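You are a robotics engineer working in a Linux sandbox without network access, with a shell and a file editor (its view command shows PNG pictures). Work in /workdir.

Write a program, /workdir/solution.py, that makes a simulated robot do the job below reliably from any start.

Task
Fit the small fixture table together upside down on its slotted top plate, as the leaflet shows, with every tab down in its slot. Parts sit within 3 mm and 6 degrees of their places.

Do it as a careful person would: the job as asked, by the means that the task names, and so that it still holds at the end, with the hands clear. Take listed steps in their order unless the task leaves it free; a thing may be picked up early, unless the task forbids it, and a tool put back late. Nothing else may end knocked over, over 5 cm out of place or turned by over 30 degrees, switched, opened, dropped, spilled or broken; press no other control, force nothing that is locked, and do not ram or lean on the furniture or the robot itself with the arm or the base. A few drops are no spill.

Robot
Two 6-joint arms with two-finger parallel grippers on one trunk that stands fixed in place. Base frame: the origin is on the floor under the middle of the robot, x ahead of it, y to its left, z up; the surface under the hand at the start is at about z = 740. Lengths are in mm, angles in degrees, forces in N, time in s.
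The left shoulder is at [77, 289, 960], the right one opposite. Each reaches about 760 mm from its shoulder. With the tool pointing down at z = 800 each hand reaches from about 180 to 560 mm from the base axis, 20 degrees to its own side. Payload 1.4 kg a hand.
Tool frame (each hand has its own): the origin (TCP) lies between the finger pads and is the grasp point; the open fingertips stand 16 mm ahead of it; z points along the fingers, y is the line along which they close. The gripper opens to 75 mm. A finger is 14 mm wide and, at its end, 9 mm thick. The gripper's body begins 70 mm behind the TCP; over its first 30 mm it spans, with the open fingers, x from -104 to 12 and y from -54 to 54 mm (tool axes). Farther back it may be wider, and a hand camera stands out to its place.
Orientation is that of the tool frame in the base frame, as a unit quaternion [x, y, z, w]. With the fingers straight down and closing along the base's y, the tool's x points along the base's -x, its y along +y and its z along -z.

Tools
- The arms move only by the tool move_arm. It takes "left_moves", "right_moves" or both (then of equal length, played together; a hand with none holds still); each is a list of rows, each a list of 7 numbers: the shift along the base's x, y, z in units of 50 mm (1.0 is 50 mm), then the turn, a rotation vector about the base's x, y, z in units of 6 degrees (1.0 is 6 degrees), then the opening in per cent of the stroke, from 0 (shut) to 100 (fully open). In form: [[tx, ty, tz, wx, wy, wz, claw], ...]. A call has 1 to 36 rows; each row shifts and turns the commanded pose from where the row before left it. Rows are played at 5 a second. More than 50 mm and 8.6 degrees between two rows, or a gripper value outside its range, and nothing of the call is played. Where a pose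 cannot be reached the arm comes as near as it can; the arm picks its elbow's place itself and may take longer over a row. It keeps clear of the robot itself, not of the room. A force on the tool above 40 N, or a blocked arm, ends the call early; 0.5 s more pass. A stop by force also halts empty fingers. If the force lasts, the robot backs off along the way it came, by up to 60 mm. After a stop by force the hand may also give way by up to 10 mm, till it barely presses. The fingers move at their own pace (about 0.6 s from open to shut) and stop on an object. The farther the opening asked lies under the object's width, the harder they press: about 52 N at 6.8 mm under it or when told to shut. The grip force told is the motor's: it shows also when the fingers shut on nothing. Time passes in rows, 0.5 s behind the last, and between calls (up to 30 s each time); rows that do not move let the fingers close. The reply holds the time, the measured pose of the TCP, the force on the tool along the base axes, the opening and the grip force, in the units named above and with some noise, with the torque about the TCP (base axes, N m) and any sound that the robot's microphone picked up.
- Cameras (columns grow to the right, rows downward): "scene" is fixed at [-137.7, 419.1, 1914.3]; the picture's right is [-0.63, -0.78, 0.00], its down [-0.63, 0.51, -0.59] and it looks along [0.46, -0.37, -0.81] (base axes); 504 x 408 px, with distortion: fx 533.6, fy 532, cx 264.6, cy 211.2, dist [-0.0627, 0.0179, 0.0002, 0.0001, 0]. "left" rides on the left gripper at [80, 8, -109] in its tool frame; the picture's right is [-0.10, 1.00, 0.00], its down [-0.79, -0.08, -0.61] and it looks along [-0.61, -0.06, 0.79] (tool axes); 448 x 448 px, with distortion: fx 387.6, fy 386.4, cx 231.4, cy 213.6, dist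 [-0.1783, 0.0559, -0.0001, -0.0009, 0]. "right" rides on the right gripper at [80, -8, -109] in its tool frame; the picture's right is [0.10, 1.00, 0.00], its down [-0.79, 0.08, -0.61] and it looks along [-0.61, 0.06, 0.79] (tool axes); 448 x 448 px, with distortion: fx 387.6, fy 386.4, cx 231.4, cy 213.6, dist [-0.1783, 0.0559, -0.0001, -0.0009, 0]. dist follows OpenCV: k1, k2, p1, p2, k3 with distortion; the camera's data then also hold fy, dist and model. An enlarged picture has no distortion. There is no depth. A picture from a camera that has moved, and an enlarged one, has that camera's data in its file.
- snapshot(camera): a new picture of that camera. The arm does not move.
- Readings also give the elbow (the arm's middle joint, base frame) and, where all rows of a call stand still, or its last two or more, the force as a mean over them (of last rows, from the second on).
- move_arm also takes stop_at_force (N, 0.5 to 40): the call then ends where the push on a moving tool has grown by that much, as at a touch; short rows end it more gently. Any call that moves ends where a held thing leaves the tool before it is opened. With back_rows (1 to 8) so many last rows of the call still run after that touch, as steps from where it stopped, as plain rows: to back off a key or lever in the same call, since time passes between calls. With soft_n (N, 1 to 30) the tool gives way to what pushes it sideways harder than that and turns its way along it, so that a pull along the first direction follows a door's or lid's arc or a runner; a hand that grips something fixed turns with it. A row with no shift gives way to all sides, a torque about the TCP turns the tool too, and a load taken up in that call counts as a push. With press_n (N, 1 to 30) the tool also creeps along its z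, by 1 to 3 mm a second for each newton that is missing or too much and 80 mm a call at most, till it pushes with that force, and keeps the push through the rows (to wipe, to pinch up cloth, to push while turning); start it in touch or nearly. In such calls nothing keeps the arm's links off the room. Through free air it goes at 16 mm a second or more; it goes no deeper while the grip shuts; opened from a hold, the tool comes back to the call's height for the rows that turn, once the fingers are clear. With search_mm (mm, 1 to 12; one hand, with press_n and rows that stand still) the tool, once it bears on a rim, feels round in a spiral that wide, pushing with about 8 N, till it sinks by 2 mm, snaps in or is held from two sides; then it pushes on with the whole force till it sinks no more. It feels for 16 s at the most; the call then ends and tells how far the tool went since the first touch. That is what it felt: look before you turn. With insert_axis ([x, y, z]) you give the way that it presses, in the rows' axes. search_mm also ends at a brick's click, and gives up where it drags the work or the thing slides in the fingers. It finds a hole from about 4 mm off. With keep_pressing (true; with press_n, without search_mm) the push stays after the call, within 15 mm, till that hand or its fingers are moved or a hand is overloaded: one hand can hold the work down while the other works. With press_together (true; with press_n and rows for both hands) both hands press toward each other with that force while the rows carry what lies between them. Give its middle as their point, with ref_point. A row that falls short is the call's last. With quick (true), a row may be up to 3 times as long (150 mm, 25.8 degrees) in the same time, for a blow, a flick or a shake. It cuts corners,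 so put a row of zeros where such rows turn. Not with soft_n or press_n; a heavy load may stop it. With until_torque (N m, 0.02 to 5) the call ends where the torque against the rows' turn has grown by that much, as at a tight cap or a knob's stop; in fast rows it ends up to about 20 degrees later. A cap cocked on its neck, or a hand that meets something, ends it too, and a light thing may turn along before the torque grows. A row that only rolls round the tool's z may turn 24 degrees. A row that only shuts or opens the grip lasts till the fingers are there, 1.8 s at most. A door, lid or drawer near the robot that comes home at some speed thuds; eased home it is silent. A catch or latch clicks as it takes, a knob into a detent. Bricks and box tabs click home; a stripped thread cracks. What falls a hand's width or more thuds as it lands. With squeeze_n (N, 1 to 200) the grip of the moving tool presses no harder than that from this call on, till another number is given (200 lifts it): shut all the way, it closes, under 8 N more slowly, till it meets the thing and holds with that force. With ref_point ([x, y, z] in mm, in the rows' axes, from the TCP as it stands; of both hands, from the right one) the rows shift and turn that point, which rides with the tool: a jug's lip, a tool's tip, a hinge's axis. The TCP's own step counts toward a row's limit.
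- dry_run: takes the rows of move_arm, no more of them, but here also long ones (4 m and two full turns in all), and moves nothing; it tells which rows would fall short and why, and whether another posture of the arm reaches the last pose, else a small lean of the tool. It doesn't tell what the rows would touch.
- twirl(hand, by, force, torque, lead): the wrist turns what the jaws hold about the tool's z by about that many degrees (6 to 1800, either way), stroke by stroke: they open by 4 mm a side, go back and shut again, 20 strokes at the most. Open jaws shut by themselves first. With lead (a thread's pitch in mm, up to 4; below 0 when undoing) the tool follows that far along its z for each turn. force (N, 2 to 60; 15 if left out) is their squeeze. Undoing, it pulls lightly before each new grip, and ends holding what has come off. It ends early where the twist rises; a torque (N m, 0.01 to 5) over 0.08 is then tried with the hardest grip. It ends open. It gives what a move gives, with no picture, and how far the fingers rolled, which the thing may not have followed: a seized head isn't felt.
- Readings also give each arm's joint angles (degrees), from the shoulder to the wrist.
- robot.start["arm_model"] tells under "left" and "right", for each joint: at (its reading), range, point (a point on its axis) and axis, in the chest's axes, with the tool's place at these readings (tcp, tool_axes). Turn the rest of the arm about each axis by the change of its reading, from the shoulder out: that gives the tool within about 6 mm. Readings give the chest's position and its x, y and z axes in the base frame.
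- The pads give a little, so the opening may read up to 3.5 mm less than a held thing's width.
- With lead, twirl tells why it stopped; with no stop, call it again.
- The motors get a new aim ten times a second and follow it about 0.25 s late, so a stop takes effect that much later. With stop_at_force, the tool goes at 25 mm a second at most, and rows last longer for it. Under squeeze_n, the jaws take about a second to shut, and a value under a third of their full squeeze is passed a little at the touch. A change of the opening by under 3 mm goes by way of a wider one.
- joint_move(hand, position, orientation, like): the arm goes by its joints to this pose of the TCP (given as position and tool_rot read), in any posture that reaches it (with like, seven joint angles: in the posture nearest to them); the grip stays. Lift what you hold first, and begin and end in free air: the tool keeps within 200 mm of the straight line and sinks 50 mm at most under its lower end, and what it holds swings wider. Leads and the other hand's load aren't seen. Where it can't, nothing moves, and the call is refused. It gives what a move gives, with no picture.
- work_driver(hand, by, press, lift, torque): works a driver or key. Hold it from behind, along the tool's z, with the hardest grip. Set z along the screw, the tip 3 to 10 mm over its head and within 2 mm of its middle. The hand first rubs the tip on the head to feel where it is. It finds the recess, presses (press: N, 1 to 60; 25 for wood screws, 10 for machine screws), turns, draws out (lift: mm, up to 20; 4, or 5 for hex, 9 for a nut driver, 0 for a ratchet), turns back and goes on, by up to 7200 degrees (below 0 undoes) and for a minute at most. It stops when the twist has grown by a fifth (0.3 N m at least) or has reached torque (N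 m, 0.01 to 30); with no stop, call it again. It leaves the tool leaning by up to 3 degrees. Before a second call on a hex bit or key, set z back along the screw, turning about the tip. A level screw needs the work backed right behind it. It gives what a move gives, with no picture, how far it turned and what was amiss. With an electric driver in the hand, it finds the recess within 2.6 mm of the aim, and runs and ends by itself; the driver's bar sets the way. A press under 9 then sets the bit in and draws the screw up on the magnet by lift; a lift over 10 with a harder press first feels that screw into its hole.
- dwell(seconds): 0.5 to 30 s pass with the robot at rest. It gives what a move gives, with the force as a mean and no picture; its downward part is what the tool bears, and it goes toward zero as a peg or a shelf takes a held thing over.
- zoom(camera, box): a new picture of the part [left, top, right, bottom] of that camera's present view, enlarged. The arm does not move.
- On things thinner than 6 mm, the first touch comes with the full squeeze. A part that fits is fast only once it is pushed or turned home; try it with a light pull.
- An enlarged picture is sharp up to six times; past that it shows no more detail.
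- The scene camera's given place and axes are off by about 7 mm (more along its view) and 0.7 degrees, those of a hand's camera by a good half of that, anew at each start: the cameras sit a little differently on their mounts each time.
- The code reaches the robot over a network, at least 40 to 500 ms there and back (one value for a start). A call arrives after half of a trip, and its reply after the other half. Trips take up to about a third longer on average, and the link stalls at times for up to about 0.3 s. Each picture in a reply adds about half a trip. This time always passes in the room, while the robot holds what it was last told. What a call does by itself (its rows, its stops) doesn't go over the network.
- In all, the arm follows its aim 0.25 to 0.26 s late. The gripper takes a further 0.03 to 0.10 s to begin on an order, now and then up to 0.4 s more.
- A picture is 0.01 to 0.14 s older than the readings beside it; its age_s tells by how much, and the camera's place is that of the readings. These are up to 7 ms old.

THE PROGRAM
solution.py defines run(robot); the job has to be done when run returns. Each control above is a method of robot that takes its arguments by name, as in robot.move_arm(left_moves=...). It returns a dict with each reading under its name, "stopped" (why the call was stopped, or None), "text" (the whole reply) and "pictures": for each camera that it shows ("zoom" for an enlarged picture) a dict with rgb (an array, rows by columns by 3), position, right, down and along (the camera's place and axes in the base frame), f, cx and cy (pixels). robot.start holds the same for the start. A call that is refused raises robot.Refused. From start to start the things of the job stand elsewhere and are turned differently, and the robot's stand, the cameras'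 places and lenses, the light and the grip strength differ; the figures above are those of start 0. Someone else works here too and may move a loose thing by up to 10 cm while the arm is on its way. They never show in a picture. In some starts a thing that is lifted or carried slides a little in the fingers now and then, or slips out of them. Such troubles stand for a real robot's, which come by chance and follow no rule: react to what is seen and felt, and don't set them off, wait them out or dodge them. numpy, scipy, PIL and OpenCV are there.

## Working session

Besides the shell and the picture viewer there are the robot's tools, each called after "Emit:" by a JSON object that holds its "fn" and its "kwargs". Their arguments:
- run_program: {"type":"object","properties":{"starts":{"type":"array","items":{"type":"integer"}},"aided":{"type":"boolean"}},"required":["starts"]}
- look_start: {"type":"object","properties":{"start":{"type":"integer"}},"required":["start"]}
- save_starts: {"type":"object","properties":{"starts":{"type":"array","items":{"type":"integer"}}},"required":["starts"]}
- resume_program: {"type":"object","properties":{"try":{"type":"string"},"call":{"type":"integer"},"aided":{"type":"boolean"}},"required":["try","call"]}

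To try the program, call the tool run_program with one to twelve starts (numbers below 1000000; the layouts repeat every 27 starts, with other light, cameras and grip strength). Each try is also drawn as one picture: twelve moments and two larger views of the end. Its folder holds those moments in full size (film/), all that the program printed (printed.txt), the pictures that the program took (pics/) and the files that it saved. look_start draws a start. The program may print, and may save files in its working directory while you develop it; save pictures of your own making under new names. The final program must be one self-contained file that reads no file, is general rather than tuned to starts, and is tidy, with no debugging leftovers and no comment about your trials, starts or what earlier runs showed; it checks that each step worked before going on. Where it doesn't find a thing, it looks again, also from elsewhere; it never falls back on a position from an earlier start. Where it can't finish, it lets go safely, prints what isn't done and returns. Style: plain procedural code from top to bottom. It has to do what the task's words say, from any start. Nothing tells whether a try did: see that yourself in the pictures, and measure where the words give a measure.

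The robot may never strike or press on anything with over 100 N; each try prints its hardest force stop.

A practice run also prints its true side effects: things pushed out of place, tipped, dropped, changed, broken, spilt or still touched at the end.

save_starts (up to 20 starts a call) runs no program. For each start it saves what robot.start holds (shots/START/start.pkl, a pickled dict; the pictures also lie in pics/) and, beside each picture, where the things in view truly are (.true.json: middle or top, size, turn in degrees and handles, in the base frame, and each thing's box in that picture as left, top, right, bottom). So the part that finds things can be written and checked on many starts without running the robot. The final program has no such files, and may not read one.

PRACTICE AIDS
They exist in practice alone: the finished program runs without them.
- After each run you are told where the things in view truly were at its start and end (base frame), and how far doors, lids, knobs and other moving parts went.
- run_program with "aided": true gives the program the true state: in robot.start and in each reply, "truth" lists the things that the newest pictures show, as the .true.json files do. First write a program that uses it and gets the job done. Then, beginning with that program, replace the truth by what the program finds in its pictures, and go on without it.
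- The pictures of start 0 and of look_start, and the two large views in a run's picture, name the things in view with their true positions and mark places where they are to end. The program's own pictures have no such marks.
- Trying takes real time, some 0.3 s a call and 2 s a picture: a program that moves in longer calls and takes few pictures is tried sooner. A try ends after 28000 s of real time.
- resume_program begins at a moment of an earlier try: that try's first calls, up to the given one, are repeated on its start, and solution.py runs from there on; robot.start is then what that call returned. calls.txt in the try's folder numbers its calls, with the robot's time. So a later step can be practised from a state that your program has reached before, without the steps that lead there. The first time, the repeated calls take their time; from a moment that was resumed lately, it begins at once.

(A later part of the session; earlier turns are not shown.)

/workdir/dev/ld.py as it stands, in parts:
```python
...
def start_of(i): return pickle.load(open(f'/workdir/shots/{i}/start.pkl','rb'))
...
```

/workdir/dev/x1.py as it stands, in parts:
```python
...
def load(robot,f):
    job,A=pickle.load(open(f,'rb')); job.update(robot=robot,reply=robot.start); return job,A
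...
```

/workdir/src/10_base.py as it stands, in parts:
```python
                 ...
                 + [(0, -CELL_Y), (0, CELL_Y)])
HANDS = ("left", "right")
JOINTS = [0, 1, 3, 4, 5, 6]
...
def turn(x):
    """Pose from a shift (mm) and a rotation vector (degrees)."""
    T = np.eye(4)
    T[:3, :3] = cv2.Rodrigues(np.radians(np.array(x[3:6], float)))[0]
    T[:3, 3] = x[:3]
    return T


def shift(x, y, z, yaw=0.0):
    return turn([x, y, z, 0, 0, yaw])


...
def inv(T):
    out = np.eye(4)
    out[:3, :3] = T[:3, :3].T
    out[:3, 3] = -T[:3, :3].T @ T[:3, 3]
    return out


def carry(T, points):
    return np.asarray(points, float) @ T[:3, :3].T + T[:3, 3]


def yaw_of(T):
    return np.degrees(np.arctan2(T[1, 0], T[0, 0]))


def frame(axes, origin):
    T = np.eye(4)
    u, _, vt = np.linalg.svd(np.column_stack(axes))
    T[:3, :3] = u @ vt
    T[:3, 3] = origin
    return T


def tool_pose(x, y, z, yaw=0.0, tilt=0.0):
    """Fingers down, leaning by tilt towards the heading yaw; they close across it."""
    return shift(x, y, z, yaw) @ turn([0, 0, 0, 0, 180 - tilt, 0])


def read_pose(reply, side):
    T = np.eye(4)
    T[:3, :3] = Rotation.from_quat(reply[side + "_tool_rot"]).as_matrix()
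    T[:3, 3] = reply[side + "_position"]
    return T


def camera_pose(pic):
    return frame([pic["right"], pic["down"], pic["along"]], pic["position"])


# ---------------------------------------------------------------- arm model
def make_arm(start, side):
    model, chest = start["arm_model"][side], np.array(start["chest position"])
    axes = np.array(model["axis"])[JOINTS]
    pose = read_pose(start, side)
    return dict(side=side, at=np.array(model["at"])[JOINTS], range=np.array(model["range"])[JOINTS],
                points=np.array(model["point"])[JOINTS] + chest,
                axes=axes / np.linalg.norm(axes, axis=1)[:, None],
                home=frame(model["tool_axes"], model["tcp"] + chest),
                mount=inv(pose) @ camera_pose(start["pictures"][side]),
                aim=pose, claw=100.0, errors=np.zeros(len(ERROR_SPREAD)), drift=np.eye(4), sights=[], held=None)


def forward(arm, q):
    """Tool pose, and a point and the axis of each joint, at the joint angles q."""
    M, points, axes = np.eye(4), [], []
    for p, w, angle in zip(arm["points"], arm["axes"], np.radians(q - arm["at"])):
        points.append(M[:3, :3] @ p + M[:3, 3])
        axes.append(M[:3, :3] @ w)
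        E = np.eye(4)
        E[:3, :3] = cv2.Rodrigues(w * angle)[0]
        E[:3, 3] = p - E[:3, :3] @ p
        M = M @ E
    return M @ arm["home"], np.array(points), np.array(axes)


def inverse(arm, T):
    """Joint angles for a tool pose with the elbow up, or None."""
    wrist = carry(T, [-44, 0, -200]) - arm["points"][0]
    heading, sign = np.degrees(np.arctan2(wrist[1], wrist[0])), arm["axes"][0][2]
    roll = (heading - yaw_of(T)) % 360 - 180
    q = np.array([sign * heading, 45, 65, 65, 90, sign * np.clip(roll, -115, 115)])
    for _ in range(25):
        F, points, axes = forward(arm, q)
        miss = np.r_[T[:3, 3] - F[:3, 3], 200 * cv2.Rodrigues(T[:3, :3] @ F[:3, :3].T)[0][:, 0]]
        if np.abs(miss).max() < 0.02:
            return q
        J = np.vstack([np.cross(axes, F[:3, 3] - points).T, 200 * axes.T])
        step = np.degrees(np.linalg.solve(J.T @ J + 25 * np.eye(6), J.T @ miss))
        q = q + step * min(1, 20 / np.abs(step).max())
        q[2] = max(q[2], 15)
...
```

```bash
cd /workdir && cat src/30_motion.py dev/x1.py dev/sweep_test.py dev/ld.py dev/mk.sh
```

```text
# ---------------------------------------------------------------- moving
def play(job, arm, rows, **options):
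    """Plays rows of [shift in mm, turn in degrees] with the arm's present opening."""
    rows = [[*map(float, np.array(row) / [50, 50, 50, 6, 6, 6]), float(arm["claw"])] for row in rows]
    for first in range(0, len(rows), 36):
        job["reply"] = job["robot"].move_arm(**{arm["side"] + "_moves": rows[first:first + 36]}, **options)
        if job["reply"]["stopped"]:
            break
    return job["reply"]


def reading(job, arm):
    return read_pose(job["reply"], arm["side"])


def steer(job, arm, poses, speed=30, spin=6, rest=0, **options):
    """Takes the arm's aim through these poses (as read); False if the move was stopped."""
    rows = []
    for T in poses:
        step = np.r_[T[:3, 3] - arm["aim"][:3, 3], twist(T @ inv(arm["aim"]))[3:]]
        count = int(np.ceil(max(1, np.linalg.norm(step[:3]) / speed, np.linalg.norm(step[3:]) / spin)))
        rows += [step / count] * count
        arm["aim"] = T
    reply = play(job, arm, rows + [np.zeros(6)] * rest, **options)
    if reply["stopped"] or options.get("press_n"):
        arm["aim"] = reading(job, arm)
    return not reply["stopped"]


def go(job, arm, *poses, **options):
    """Like steer, for true poses."""
    return steer(job, arm, [to_read(arm, inv(arm["drift"]) @ T) for T in poses], **options)


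def where(job, arm):
    """The tool's true pose now."""
    return arm["drift"] @ to_true(arm, reading(job, arm))


def set_claw(job, arm, opening, rest=3, **options):
    arm["claw"] = min(100.0, opening / 0.75)
    return play(job, arm, [np.zeros(6)] * rest, **options)


def look(job, arm):
    """A picture from the hand, with the tool's pose as read and the camera's pose by the arm's model."""
    pic = job["robot"].snapshot(camera=arm["side"])["pictures"][arm["side"]]
    prepare(pic, arm, job["reply"][arm["side"] + "_gripper_width"])
    pic["read"] = camera_pose(pic) @ inv(arm["mount"])
    pic["camera"] = to_true(arm, pic["read"]) @ true_mount(arm)
    return pic


def calibrate(arm):
    """Fits the arm's errors to where its camera was seen to be."""
    def misses(x):
        errors = x * ERROR_SPREAD
        mount, out = true_mount(arm, errors), [x]
        for q, load, camera in arm["sights"]:
            tool = true_tool(arm, q, load, errors)
            out.append(twist(inv(tool) @ camera @ inv(mount)) / [0.6, 0.6, 0.6, 0.15, 0.15, 0.15])
        return np.concatenate(out)
    arm["errors"] = least_squares(misses, arm["errors"] / ERROR_SPREAD, max_nfev=4).x * ERROR_SPREAD
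    arm["drift"] = np.eye(4)


def note_sight(arm, pic, camera):
    q = inverse(arm, pic["read"])
    arm["sights"].append((q, joint_load(arm, q, held_mass(arm)), camera))
import pickle,time
np.set_printoptions(precision=2,suppress=True,linewidth=170)
PM=plate_model(); LOG=[]
def fitplate(job,arm,pic,wide=False):
    cam=arm['drift']@pic['camera']; M=moved(job['plate'],PM)
    boxes=[box_of(k,T) for k,T in job['placed']]
    own=list(boxes)
    if arm['held']: boxes.append(box_of(arm['held']['kind'],cam@arm['held']['pose']))
    M=M[unblocked(M[:,:3],cam[:3,3],boxes,2.5)]
    tops=[]
    for i,(k,T) in enumerate(job['placed']):
        m=moved(T,top_model(k,6)); tops.append(m[unblocked(m[:,:3],cam[:3,3],boxes[:i]+boxes[i+1:],1.5)])
    M=np.vstack([M]+tops)
    piv=cam if wide else shift(*(cam@inv(true_mount(arm)))[:3,3])
    m=moved(inv(piv),M); T0=inv(cam)@piv
    m=m[in_sight(pic,project(pic,carry(T0,m[:,:3])),-40)]
    if wide:
        T=search(pic,T0,m[::2],[[0],[0],span(8,8),span(8,.5),span(8,.5),span(5,1.25)]); T,q,n,sd=refine(pic,T,m,T,[20,20,20,5,5,5],(8,6,4,3,2,2))
    else:
        T=search(pic,T0,m[::2],[span(4,1),span(4,1),span(3,1.5),[0],[0],[0]]); T,q,n,sd=refine(pic,T,m,T0,[3,3,3,.4,.4,.4])
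    cam=piv@inv(T); LOG.append(dict(pic={k:pic[k] for k in('rgb','f','fy','cx','cy','dist','read','camera')},cam=cam,px=project(pic,carry(T,m[:,:3])),r={k:v for k,v in job['reply'].items() if k!='pictures'}))
    return cam,q,n
def fitheld(job,arm,pic,sp=(1,1,.5,.1,.3,.5)):
    H=arm['held']; M=top_model(H['kind'],2)
    T=search(pic,H['pose'],M,[[0],span(3,.25),[0],[0],[0],span(1,.5)]); T,q,n,sd=refine(pic,T,M,H['pose'],sp)
    H['pose']=T; return q
def state(job,arm,goal,tag,upd=True):
    pic=look(job,arm); qh=fitheld(job,arm,pic); cam,q,n=fitplate(job,arm,pic)
    if upd: arm['drift']=cam@inv(pic['camera'])
    P=cam@arm['held']['pose']; e=twist(inv(goal@shift(0,0,-41))@P@shift(0,0,-41)); r=job['reply']; s=arm['side']
    print(tag,r['t'],'err',e,'lag',twist(inv(shift(*arm['aim'][:3,3]))@pic['read']@inv(arm['aim'])@shift(*arm['aim'][:3,3])),'F',r[s+'_force'],'q %.2f %.2f'%(q,qh),r['stopped'] or '')
    return e
def tool_for(arm,P): return P@inv(arm['held']['pose'])@inv(true_mount(arm))
def setup(robot,px,py,hands):
    job=dict(robot=robot,reply=robot.start,plate=shift(px,py,746),placed=[]); A={h:make_arm(robot.start,h) for h in HANDS}
    for h in hands:
        arm=A[h]; s=1 if h=='left' else -1
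        for i,(x,y,z,yw,tl) in enumerate([(-60,s*30,900,0,10),(-30,s*40,860,-s*80,15),(-50,s*20,860,0,30)]):
            go(job,arm,tool_pose(px+x,py+y,z,yw,tl),rest=2); pic=look(job,arm); cam,q,n=fitplate(job,arm,pic,True); note_sight(arm,pic,cam); calibrate(arm)
        print(h,q,n,arm['errors'])
        go(job,arm,tool_pose(330,s*300,950))
    return job,A
def pick(job,arm,kind,x,y,tilt=0,off=0,mass=.3,deep=7):
    arm['drift']=np.eye(4); arm['claw']=35
    go(job,arm,tool_pose(x-off,y,850,0,tilt),rest=2); pic=look(job,arm); cam=pic['camera']; M=top_model(kind); T0=inv(cam)@shift(x,y,787)
    T=search(pic,T0,M,[span(5,1),span(6,.5),[0],[0],[0],span(1,.5)]); T,q,n,sd=refine(pic,T,M,T0,[4,4,1,.2,.2,1]); P=cam@T
    go(job,arm,P@tool_pose(-off,0,-deep,0,tilt),speed=12,rest=3); set_claw(job,arm,0,4); pic=look(job,arm)
    arm['held']=dict(kind=kind,pose=inv(pic['camera'])@P,mass=mass); fitheld(job,arm,pic,(1,3,.7,.3,.3,1))
    print('picked',twist(P),'in tool',twist(true_mount(arm)@arm['held']['pose']@tool_pose(-off,0,-deep,0,tilt)))
    go(job,arm,shift(0,0,90)@where(job,arm),speed=15,rest=2)
def save(job,A,name='state'):
    pickle.dump(LOG,open('log.pkl','wb')); pickle.dump((({k:v for k,v in job.items() if k not in('robot','reply')}),A),open(name+'.pkl','wb'))
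def load(robot,f):
    job,A=pickle.load(open(f,'rb')); job.update(robot=robot,reply=robot.start); return job,A
def jl(job,arm,tag):
    r=job['reply']; s=arm['side']; T=reading(job,arm); q=np.array(r[s+'_joint angles'])[JOINTS]; qa=inverse(arm,arm['aim'])
    print('%-8s'%tag,r['t'],'lag',T[:3,3]-arm['aim'][:3,3],'dq',q-qa,'F',r.get(s+'_mean force',r[s+'_force']),r['stopped'] or '')

def qnow(job,arm): return inverse(arm,reading(job,arm))
def jgo(job,arm,qs,rest=0,**o): return steer(job,arm,[forward(arm,q)[0] for q in qs],rest=rest,spin=8,speed=45,**o)
def plate_from_truth(robot):
    th=robot.start['truth']; th=th['things'] if isinstance(th,dict) else th
    c=[t['centre'] for t in th if t['name']=='short apron']; return c[0][0]-55,min(a[1] for a in c)+385
def things(r):
    th=r['truth']; return th['things'] if isinstance(th,dict) else th
KP=np.array([80,80,80,10,10,10.])
def qcmd(arm,T,F=(0,0,0),at=None,M=(0,0,0)):
    q=inverse(arm,to_read(arm,inv(arm['drift'])@T)); X,p,w=forward(arm,q); X0=X@inv(T); tau=w@np.array(M,float)
    if at is not None: tau=tau+np.cross(w,(carry(X0,at)-p)/1000)@np.array(F,float)
    if arm['held']: tau=tau+np.cross(w,(carry(X@true_mount(arm)@arm['held']['pose'],[0,0,-18])-p)/1000)@[0,0,9.81*arm['held']['mass']]
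    return q+np.degrees(tau/KP)+arm.get('lead',0)
def run_q(job,arm,keys,rest=0,**o):
    q0=inverse(arm,arm['aim']); qs=[]
    for q,n in keys:
        qs+=[q0+(q-q0)*(i+1)/n for i in range(n)]; q0=q
    return jgo(job,arm,qs,rest,**o)
def part_now(job,arm): return where(job,arm)@true_mount(arm)@arm['held']['pose']
def see(job,arm):
    pic=look(job,arm); cam,q,n=fitplate(job,arm,pic); 
    if q>.6: arm['drift']=cam@inv(pic['camera'])
    return pic
def trim(job,arm,T,gain=1):
    e=inverse(arm,to_read(arm,inv(arm['drift'])@T))-qnow(job,arm); arm['lead']=arm.get('lead',0)+gain*e
def perr(job,arm,goal): return twist(inv(goal@shift(0,0,-41))@part_now(job,arm)@shift(0,0,-41))
def fitheld(job,arm,pic,sp=(3,1,3,.1,1,.5)):
    H=arm['held']; M=top_model(H['kind'],3); p=dict(pic); p['hidden']=np.zeros_like(pic['hidden']); p['hidden'][350:]=True
    T=search(p,H['pose'],M,[[0],span(3,.25),[0],[0],[0],span(1,.5)]); T,q,n,sd=refine(p,T,M,T,(.1,1,.1,.1,.1,.5))
    ends=M[np.abs(M[:,6])>.5]; T=search(p,T,ends,[span(4,.25),[0],span(5,.25),[0],[0],[0]])
    M=np.vstack([M]+[ends]*3); T,q,n,sd=refine(p,T,M,T,sp,(2,2,2)); H['pose']=T; return q
def run(robot):
    job,A=load(robot,'/workdir/runs/017_start12/state.pkl'); arm=A['left']; goal=shift(439-RIB_X,60,782,-90); B0=goal@shift(0,0,-41); rng=np.random.default_rng(1)
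    arm['held']['pose']=arm['held']['pose']@turn([-2.3,0.4,4.2,0,.6,0]); see(job,arm)
    def P(x,y,z,lean=0,pitch=0,yaw=0): return B@turn([x,y,z,lean,pitch,yaw])@shift(0,0,41)
    def Q(p,f=(0,0,0),m=0): return qcmd(arm,tool_for(arm,p),B[:3,:3]@f,(p@shift(0,0,-41))[:3,3],(0,0,m))
    for k in range(14):
        er=rng.normal(size=6)*[1.3,.8,.7,.5,.5,.4]; B=B0@turn(er); s=1 if k%2 else -1; u=1 if k//2%2 else -1
        p=P(-3.5*s,-3.5*u,12,-3.5*u,2.2*s); run_q(job,arm,[(Q(p),4)],1); trim(job,arm,tool_for(arm,p),.6); out=[]
        run_q(job,arm,[(Q(p),1),(Q(P(-3.5*s,-3.5*u,7,-3.5*u,2.2*s),(0,0,-3)),5)]); e=perr(job,arm,goal); out.append(e[:3])
        bx,by=-3.5*s+er[0]-e[0],-3.5*u+er[1]-e[1]
        run_q(job,arm,[(Q(P(-3.5*s+bx,4*u+by,5,-3.5*u,2.2*s),(0,.5*u,-3)),7),(Q(P(2*s+bx,3*u+by,3,-2.5*u,2.2*s),(1*s,.5*u,-4)),6)]); out.append(perr(job,arm,goal)[:3])
        run_q(job,arm,[(Q(P(0,0,2,1*u,1.5*s),(0,0,-4)),3),(Q(P(0,0,1,2*u,-.5*s),(0,0,-4)),3),(Q(P(0,0,1,2*u,-.5*s),(0,-1.5*u,-4),.3*s*u),6)]); out.append(perr(job,arm,goal)[[2,4,5]])
        run_q(job,arm,[(Q(P(0,0,1,-2*u,0),(0,1.5*u,-4),-.3*s*u),8),(Q(P(0,0,0,0),(0,0,-6)),4)]); e=perr(job,arm,goal); out.append(e[[0,1,2,4,5]])
        print(s,u,er[:2].round(1),*[o.round(1) for o in out],'OK' if e[2]<0 else '')
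        B=B0; run_q(job,arm,[(Q(P(0,0,0,0)),3),(Q(P(0,0,18,0)),4)])
import glob,pickle,sys,os,time
os.environ['OMP_NUM_THREADS']='1'
for f in sorted(glob.glob('/workdir/src/[1-8]*.py')): exec(compile(open(f).read(),f,'exec'))
np.set_printoptions(precision=2,suppress=True,linewidth=170)
def start_of(i): return pickle.load(open(f'/workdir/shots/{i}/start.pkl','rb'))
def log_of(n): return pickle.load(open(glob.glob(f'/workdir/runs/{n:03d}_*/log.pkl')[0],'rb'))
def draw(pic,items,s=2,mask=False,text=''):
    im=cv2.resize(pic['rgb'][:,:,::-1],None,fx=s,fy=s,interpolation=cv2.INTER_CUBIC)
    if mask:
        cs,_=cv2.findContours(cv2.resize(pic['hidden'].astype(np.uint8),None,fx=s,fy=s,interpolation=0),cv2.RETR_LIST,cv2.CHAIN_APPROX_NONE); cv2.drawContours(im,cs,-1,(255,0,255),1)
    for px,col in items:
        for u in px:
            if np.isfinite(u).all(): cv2.circle(im,tuple((((u+.5)*s-.5)*8).astype(int).tolist()),8,col,-1,cv2.LINE_AA,3)
    if text: cv2.putText(im,text,(3,14),0,0.45,(0,255,255),1)
    return im
def sheet(ims,cols,name='a'):
    H=max(i.shape[0] for i in ims); W=max(i.shape[1] for i in ims); M=np.zeros((H*((len(ims)+cols-1)//cols),W*cols,3),np.uint8)
    for k,i in enumerate(ims): M[k//cols*H:k//cols*H+i.shape[0],k%cols*W:k%cols*W+i.shape[1]]=i
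    cv2.imwrite(f'/workdir/view/{name}.png',M)
import json
def pic_of(run,name,arm=None,opening=5):
    f=glob.glob(f'/workdir/runs/{run}*/pics/{name}.json')[0]; p=json.load(open(f)); p['rgb']=cv2.imread(f[:-4]+'png')[:,:,::-1].copy()
    if arm:
        prepare(p,arm,opening); p['read']=camera_pose(p)@inv(arm['mount']); p['camera']=to_true(arm,p['read'])@true_mount(arm)
    return p
cat /workdir/src/[1-3]*.py /workdir/dev/x1.py /tmp/x.py > /workdir/solution.py
```

View /workdir/start0/pics/000_scene.png

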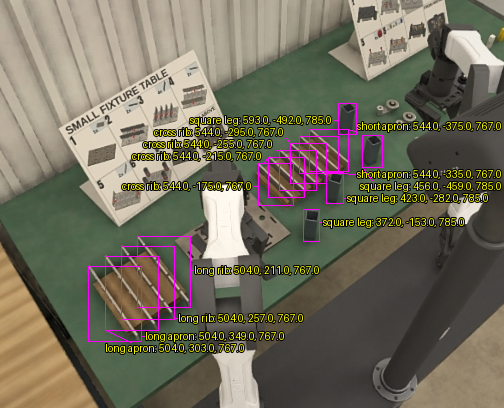

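View /workdir/start0/pics/000_left.png

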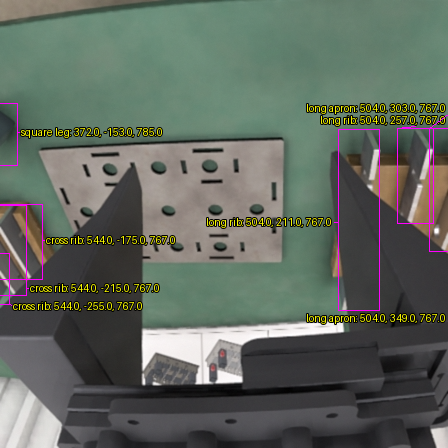

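```bash
cd /workdir && ls runs runs/022* shots/0 shots/0/pics old old/*; cat old/src1/* | grep -n -A22 "def gripper_mask"; python3 - <<'E'
import pickle,json
s=pickle.load(open('/workdir/shots/0/start.pkl','rb'))
print(s.keys()); print(s['arm_model'])
print(open('/workdir/shots/0/pics/000_scene.true.json').read()[:3000])
E
```

```text
old/x1.py

old:
src1
x1.py

old/src1:
10_base.py
20_vision.py
30_motion.py

runs:
003_start1
004_start14
005_start14
006_start20
007_start20
008_start20
009_start20
010_start20
011_start1
011_start2
011_start20
011_start3
012_start1
012_start2
012_start3
013_start20
014_start20
015_start11
015_start12
015_start20
015_start3
015_start4
015_start6
016_start12
017_start12
018_start12
019_start12
020_start12
021_start12
022_start12

runs/022_start12:
calls.txt
film
film.png
pics
printed.txt
solution.py

shots/0:
pics
start.pkl

shots/0/pics:
000_left.json
000_left.png
000_left.true.json
000_right.json
000_right.png
000_right.true.json
000_scene.json
000_scene.png
000_scene.true.json
216:def gripper_mask(arm, pic, opening):
217-    """The pixels that the gripper hides from its own camera."""
218-    mask = np.zeros(pic["rgb"].shape[:2], np.uint8)
219-    to_camera = inv(true_mount(arm))
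220-    solids = [[(x, y, z) for x in (-20, 14) for y in np.linspace(-70, 70, 8) for z in (-58, -85)]]
221-    for s in (-1, 1):
222-        for low, high in zip(FINGER[:-1], FINGER[1:]):
223-            solids.append([(x, s * (opening / 2 + y), z) for z, back, front, thick in (low, high)
224-                           for x in (back, front) for y in (0, thick)])
225-    for corners in solids:
226-        pixels = project(pic, carry(to_camera, corners))
227-        cv2.fillConvexPoly(mask, cv2.convexHull(pixels.round().astype(np.int32)), 1)
228-    return cv2.dilate(mask, np.ones((7, 7), np.uint8)) > 0
229-
230-
231-# Sections of a finger: tool z, its x from and to, and its thickness.
232-FINGER = [(17, -5, 7, 3), (-12, -25, 9, 11), (-50, -65, 12, 28), (-66, -100, 12, 30)]
233-
234-
235-def prepare(pic, arm, opening):
236-    """Adds the smoothed colours, their gradients and the gripper's mask to a picture."""
237-    colours = cv2.GaussianBlur(np.sqrt(pic["rgb"].astype(np.float32) + 10), (0, 0), 0.7) * 20
238-    pic["colours"] = np.moveaxis(colours, 2, 0)
dict_keys(['stopped', 'text', 't', 'left_position', 'left_tool_rot', 'left_force', 'left_ft_torque', 'left_gripper_width', 'left_gripper_force', 'left_joint angles', 'left_elbow', 'right_position', 'right_tool_rot', 'right_force', 'right_ft_torque', 'right_gripper_width', 'right_gripper_force', 'right_joint angles', 'right_elbow', 'chest position', 'chest axes', 'pictures', 'arm_model'])
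{'left': {'at': [31.92, 16.6, 0.0, 90.79, 73.39, 89.72, 31.59], 'range': [[-148.0, 173.0], [-88.0, 118.0], [0.0, 0.0], [2.0, 175.0], [-88.0, 88.0], [2.0, 178.0], [-118.0, 118.0]], 'point': [[60.0, 300.0, -40.9], [77.0, 289.4, 0.0], [77.0, 289.4, 0.0], [141.0, 249.5, 253.0], [354.6, 116.4, 237.0], [387.3, 96.1, 162.5], [353.3, 117.1, 127.7]], 'axis': [[0.0, 0.0, -1.0], [0.5288, 0.8488, 0.0], [0.0, 0.0, 0.0], [0.5288, 0.8488, 0.0], [0.5288, 0.8488, 0.0], [0.8487, -0.5287, -0.0137], [0.0142, -0.0031, 0.9999]], 'slides': [False, False, False, False, False, False, False], 'tcp': [307.4, 117.7, -2.6], 'tool_axes': [[-0.9999, 0.0057, 0.0142], [0.0058, 1.0, 0.003], [-0.0142, 0.0031, -0.9999]]}, 'right': {'at': [-38.05, 24.8, 0.0, 80.23, 74.31, 90.38, -37.87], 'range': [[-148.0, 173.0], [-88.0, 118.0], [0.0, 0.0], [2.0, 175.0], [-88.0, 88.0], [2.0, 178.0], [-118.0, 118.0]], 'point': [[60.0, -300.0, -40.9], [75.8, -312.3, 0.0], [75.8, -312.3, 0.0], [163.0, -380.6, 239.6], [361.6, -536.0, 234.0], [393.3, -560.9, 160.5], [362.4, -536.9, 124.7]], 'axis': [[0.0, 0.0, 1.0], [0.6163, 0.7875, 0.0], [0.0, 0.0, 0.0], [0.6163, 0.7875, 0.0], [0.6163, 0.7875, 0.0], [-0.7875, 0.6163, -0.0113], [0.0048, -0.0121, -0.9999]], 'slides': [False, False, False, False, False, False, False], 'tcp': [319.0, -538.4, -6.5], 'tool_axes': [[-1.0, 0.0031, -0.0049], [0.0031, 0.9999, -0.0121], [0.0048, -0.0121, -0.9999]]}}
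{"time_s": 0.0, "things": [{"name": "long rib", "centre": [504.0, 257.0, 767.0], "size": [227.0, 5.0, 41.0], "yaw": 0.0, "tilt": 0, "foot_top_z": [746.0, 787.0], "box": [121, 246, 174, 319]}, {"name": "long rib", "centre": [504.0, 211.0, 767.0], "size": [227.0, 5.0, 41.0], "yaw": 0.0, "tilt": 0, "foot_top_z": [746.0, 787.0], "box": [137, 236, 190, 307]}, {"name": "cross rib", "centre": [544.0, -175.0, 767.0], "size": [147.0, 5.0, 41.0], "yaw": 0.0, "tilt": 0, "foot_top_z": [746.0, 787.0], "box": [258, 163, 293, 205]}, {"name": "cross rib", "centre": [544.0, -215.0, 767.0], "size": [147.0, 5.0, 41.0], "yaw": 0.0, "tilt": 0, "foot_top_z": [746.0, 787.0], "box": [268, 157, 304, 197]}, {"name": "cross rib", "centre": [544.0, -255.0, 767.0], "size": [147.0, 5.0, 41.0], "yaw": 0.0, "tilt": 0, "foot_top_z": [746.0, 787.0], "box": [279, 150, 316, 190]}, {"name": "cross rib", "centre": [544.0, -295.0, 767.0], "size": [147.0, 5.0, 41.0], "yaw": 0.0, "tilt": 0, "foot_top_z": [746.0, 787.0], "box": [290, 143, 326, 183]}, {"name": "long apron", "centre": [504.0, 349.0, 767.0], "size": [227.0, 5.0, 41.0], "yaw": 0.0, "tilt": 0, "foot_top_z": [746.0, 787.0], "box": [88, 266, 141, 341]}, {"name": "long apron", "centre": [504.0, 303.0, 767.0], "size": [227.0, 5.0, 41.0], "yaw": 0.0, "tilt": 0, "foot_top_z": [746.0, 787.0], "box": [105, 256, 158, 330]}, {"name": "short apron", "centre": [544.0, -335.0, 767.0], "size": [157.0, 5.0, 41.0], "yaw": 0.0, "tilt": 0, "foot_top_z": [746.0, 787.0], "box": [299, 136, 338, 173]}, {"name": "short apron", "centre": [544.0, -375.0, 767.0], "size": [157.0, 5.0, 41.0], "yaw": 0.0, "tilt": 0, "foot_top_z": [746.0, 787.0], "box": [309, 129, 348, 171]}, {"name": "square leg", "centre": [456.0, -459.0, 785.0], "size": [32.0, 32.0, 90.0], "yaw": -9.0, "tilt":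 0, "foot_top_z": [740.0, 830.0], "box": [362, 135, 382, 167]}, {"name": "square leg", "centre": [593.0, -492.0, 785.0], "size": [32.0, 32.0, 90.0], "yaw": 80.0, "tilt": 0, "foot_top_z": [740.0, 830.0], "box": [338, 103, 356, 134]}, {"name": "square leg", "centre": [372.0, -153.0, 785.0], "size": [32.0, 32.0, 90.0], "yaw": 42.0, "tilt": 0, "foot_top_z": [740.0, 830.0], "box": [303, 209, 319, 241]}, {"name": "square leg", "centre": [423.0, -282.0, 785.0], "size": [32.0, 32.0, 90.0], "yaw": -150.0, "tilt": 0, "foot_top_z": [740.0, 830.0], "box": [326, 172, 343, 203]}, {"name": "drive roll", "centre": [409.0, -625.0, 746.0], "size": [40.0, 40.0, 12.0], "yaw": -90.0, "tilt": 0, "foot_top_z": [740.0, 752.0]}, {"name": "drive roll", "centre": [409.0, -705.0, 746.0], "size": [40.0, 40.0, 12.0], "yaw": -90.0, "tilt": 0, "foot_top_z": [740.0, 752.0]}]}
```

```bash
cd /workdir && mkdir -p old/src2 && cp src/* old/src2/ && python3 - <<'E'
import re
s=open('src/10_base.py').read()
i=s.index('# ---------------------------------------------------------------- arm model')
s=s[:i]+'''# ---------------------------------------------------------------- arm model
# Unknown errors of an arm: joint zeros, give of the joints under load, place of the arm's base,
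# seat of the camera. The numbers are how large each is expected to be (degrees and mm).
ERROR_SPREAD = np.r_[[2.5] * 6, [1.5] * 4, 5, 5, 3, 0.5, 0.5, 0.5, 2.5, 2.5, 2.5, 0.3, 0.3, 0.3]


def make_arm(start, side):
    model, chest = start["arm_model"][side], np.array(start["chest position"])
    axes = np.array(model["axis"])[JOINTS]
    pose = read_pose(start, side)
    arm = dict(side=side, at=np.array(model["at"])[JOINTS], range=np.array(model["range"])[JOINTS],
               points=np.array(model["point"])[JOINTS] + chest,
               axes=axes / np.linalg.norm(axes, axis=1)[:, None],
               home=frame(model["tool_axes"], model["tcp"] + chest),
               mount=inv(pose) @ camera_pose(start["pictures"][side]),
               opening=WIDE_OPEN, errors=np.zeros(len(ERROR_SPREAD)), drift=np.eye(4), sights=[], held=None)
    arm["aim"] = inverse(arm, pose)
    return arm


def forward(arm, q):
    """Tool pose as read, and a point and the axis of each joint, at the joint angles q."""
    M, points, axes = np.eye(4), [], []
    for p, w, angle in zip(arm["points"], arm["axes"], np.radians(q - arm["at"])):
        points.append(M[:3, :3] @ p + M[:3, 3])
        axes.append(M[:3, :3] @ w)
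        E = np.eye(4)
        E[:3, :3] = cv2.Rodrigues(w * angle)[0]
        E[:3, 3] = p - E[:3, :3] @ p
        M = M @ E
    return M @ arm["home"], np.array(points), np.array(axes)


def inverse(arm, T):
    """Joint angles at which the tool is read at T, with the elbow up, or None."""
    heading, sign = bearing(arm, carry(T, [-44, 0, -200])), arm["axes"][0][2]
    roll = (heading - yaw_of(T)) % 360 - 180
    q = np.array([sign * heading, 45, 65, 65, 90, sign * np.clip(roll, -115, 115)])
    for _ in range(20):
        F, points, axes = forward(arm, q)
        miss = np.r_[T[:3, 3] - F[:3, 3], 200 * cv2.Rodrigues(T[:3, :3] @ F[:3, :3].T)[0][:, 0]]
        if np.abs(miss).max() < 0.02:
            return q
        J = np.vstack([np.cross(axes, F[:3, 3] - points).T, 200 * axes.T])
        step = np.degrees(np.linalg.solve(J.T @ J + 25 * np.eye(6), J.T @ miss))
        q = q + step * min(1, 20 / np.abs(step).max())
        q[2] = max(q[2], 15)
    return None


def bearing(arm, point):
    """The heading from the arm's base to a point."""
    way = np.asarray(point)[:2] - arm["points"][0][:2]
    return np.degrees(np.arctan2(way[1], way[0]))


def joint_load(arm, q):
    """How much the hand and what it holds weigh on the four middle joints."""
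    T, points, axes = forward(arm, q)
    mass = MASS[arm["held"]["kind"]] if arm["held"] else 0.0
    levers = [np.cross(carry(T, c) - points, [0, 0, -1]) for c in ([-44, 0, -120], [0, 0, 10])]
    return ((levers[0] + mass * levers[1]) * axes).sum(1)[1:5] / 400


def model_pose(arm, q, load, errors):
    give = np.r_[0, (errors[6:10] + [0.5, 2, 2, 0.5]) * load, 0]
    base = shift(*arm["points"][0])
    return base @ turn(errors[10:16]) @ inv(base) @ forward(arm, q + errors[:6] + give)[0]


def true_pose(arm, q):
    """Where the tool truly is when its joints read q."""
    return arm["drift"] @ model_pose(arm, q, joint_load(arm, q), arm["errors"])


def true_mount(arm):
    return arm["mount"] @ turn(arm["errors"][16:])


def joints_for(arm, T):
    """What the joints have to read for the tool to be truly at T, or None."""
    q = inverse(arm, shift(*(20 * (arm["points"][1] - T[:3, 3]) / np.linalg.norm(arm["points"][1] - T[:3, 3]))) @ T)
    for _ in range(3):
        if q is not None:
            q = inverse(arm, forward(arm, q)[0] @ inv(true_pose(arm, q)) @ T)
    return q


def slack(arm, q):
    """Degrees that the tightest joint has left, short of a stretched elbow; negative out of reach."""
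    if q is None:
        return -99.0
    low = np.maximum(arm["range"][:, 0], [-180, -180, 22, -180, -180, -180])
    return min((q - low).min(), (arm["range"][:, 1] - q).min())
'''
s=s.replace('HANDS = ("left", "right")','MASS = {"long rib": 0.3, "cross rib": 0.2, "long apron": 0.29, "short apron": 0.21, "leg": 0.2}\n\nHANDS = ("left", "right")\nWIDE_OPEN = 75.0')
open('src/10_base.py','w').write(s)
E
cat > /tmp/cov.py <<'E'
exec(open('/workdir/dev/ld.py').read())
L=pickle.load(open('/workdir/dev/layouts.pkl','rb')); print(type(L), L[0] if not isinstance(L,dict) else list(L.items())[0])
s=start_of(0); A={h:make_arm(s,h) for h in HANDS}; arm=A['left']
for r,z,t in [(180,980,0),(180,1000,0),(200,1020,5),(200,1000,-5),(300,1000,0),(300,1000,-5),(400,1000,0),(400,1000,-10),(380,1030,-5),(400,1050,0),(420,1000,-10)]:
    T=tool_pose(60+r,300,z,0,t); q=inverse(arm,T); print(r,z,t,q,(T@arm['mount'])[:3,3])
for i in range(27):
    s=start_of(i); print(i,np.array(s['pictures']['scene']['position']).round(),np.array(s['left_position']).round(),np.array(s['right_position']).round(),round(s['pictures']['left']['f']),s['chest position'])
E
python3 /tmp/cov.py
```

```text
<class 'dict'> (0, {'P': (489.0, 10.0), 'legs': [(456.0, -459.0, -9.0), (593.0, -492.0, 80.0), (372.0, -153.0, 42.0), (423.0, -282.0, -150.0)]})
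180 980 0 [ -0.01 -10.52 114.12  76.4   90.    -0.01] [ 159.61  307.46 1089.46]
180 1000 0 [ -0.01 -10.33 109.42  80.91  90.    -0.01] [ 159.61  307.46 1109.46]
200 1020 5 [ -0.01  -9.94 103.85  81.09  90.    -0.01] [ 170.38  307.46 1122.03]
200 1000 -5 [ -0.01  -1.55 102.67  83.88  90.    -0.01] [ 189.46  307.46 1116.05]
300 1000 0 [-0.01 16.1  81.6  82.3  90.   -0.01] [ 279.61  307.46 1109.46]
300 1000 -5 [-0.01 20.91 76.26 87.82 90.   -0.01] [ 289.46  307.46 1116.05]
400 1000 0 [-0.01 46.69 33.92 99.39 90.   -0.01] [ 379.61  307.46 1109.46]
400 1000 -10 None [ 399.84  307.46 1121.75]
380 1030 -5 None [ 369.46  307.46 1146.05]
400 1050 0 None [ 379.61  307.46 1159.46]
420 1000 -10 None [ 419.84  307.46 1121.75]
0 [-138.  419. 1914.] [308. 118. 957.] [ 319. -538.  954.] 388 [-0.0, 0.0, 960.0]
1 [-228. 1175. 2040.] [210. 511. 997.] [ 296. -407.  952.] 388 [-0.0, -0.0, 959.9]
2 [-362.  739. 2249.] [ 297.  153. 1011.] [ 334. -518.  953.] 388 [0.1, 0.0, 960.0]
3 [ -42. 1044. 1546.] [327. 221. 977.] [ 292. -418.  952.] 388 [-0.1, 0.1, 960.0]
4 [ 186.  479. 1705.] [356. 170. 953.] [ 345. -504.  952.] 388 [-0.3, 0.0, 960.1]
5 [ 300.  816. 1486.] [ 290.  162. 1002.] [ 336. -514.  954.] 388 [-0.0, -0.1, 960.0]
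6 [  89.  497. 1654.] [333. 256. 952.] [ 364. -470.  952.] 388 [0.1, 0.2, 959.9]
7 [ 300. -800. 1457.] [323.  84. 954.] [ 247. -480.  996.] 388 [0.1, -0.1, 960.1]
8 [-489. 1784. 1993.] [315. 238. 953.] [ 293. -408.  952.] 388 [-0.1, 0.1, 959.9]
9 [-628.  951. 1755.] [ 304.  137. 1018.] [ 342. -502.  953.] 388 [-0.2, -0.1, 960.0]
10 [-1092. -1901.  2335.] [ 250.  100. 1015.] [ 362. -158.  953.] 388 [-0.1, 0.1, 960.0]
11 [ 214. -561. 1625.] [312. 122. 954.] [ 271. -453.  981.] 388 [0.1, -0.1, 960.0]
12 [-759. 2079. 2328.] [361. 164. 953.] [ 350. -500.  952.] 388 [-0.0, 0.1, 960.1]
13 [ -25. -303. 1697.] [313. 234. 990.] [ 299. -403.  950.] 388 [0.1, -0.1, 959.9]
14 [ 190.  -92. 1871.] [296. 405. 952.] [ 260. -588.  954.] 388 [0.0, -0.2, 960.1]
15 [  19. -418. 1671.] [361. 163. 953.] [ 278. -440.  951.] 388 [-0.0, 0.3, 960.0]
16 [-662.  794. 1860.] [ 304.  140. 1011.] [ 320. -537.  954.] 388 [-0.1, 0.2, 959.9]
17 [-245.  880. 2196.] [291. 164. 989.] [ 267. -456. 1008.] 388 [0.0, -0.1, 960.0]
18 [ 234.  530. 1662.] [281. 436. 977.] [ 241. -492. 1001.] 388 [-0.0, 0.0, 959.9]
19 [ 177.  243. 1816.] [307. 135. 953.] [ 359. -164.  953.] 388 [0.0, -0.2, 960.1]
20 [-301.  850. 2147.] [359. 169. 954.] [ 278. -443. 1016.] 388 [0.1, -0.0, 960.0]
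21 [-135.  791. 2278.] [ 304.  143. 1018.] [ 313. -540.  953.] 388 [-0.0, -0.0, 960.0]
22 [ 323.  812. 1994.] [340. 204. 953.] [ 271. -451.  952.] 388 [0.1, -0.0, 960.0]
23 [-391.  733. 2108.] [265.  66. 996.] [ 253. -478.  974.] 388 [-0.1, -0.1, 960.0]
24 [ -468. -1142.  1944.] [268.  51. 954.] [ 304. -554.  955.] 388 [-0.0, 0.1, 959.9]
25 [ 135. -485. 1660.] [340. 202. 979.] [ 272. -448.  994.] 388 [0.1, 0.0, 960.0]
26 [ 358. -664. 1584.] [ 303.  139. 1006.] [ 276. -448.  953.] 388 [0.0, -0.2, 960.0]
```

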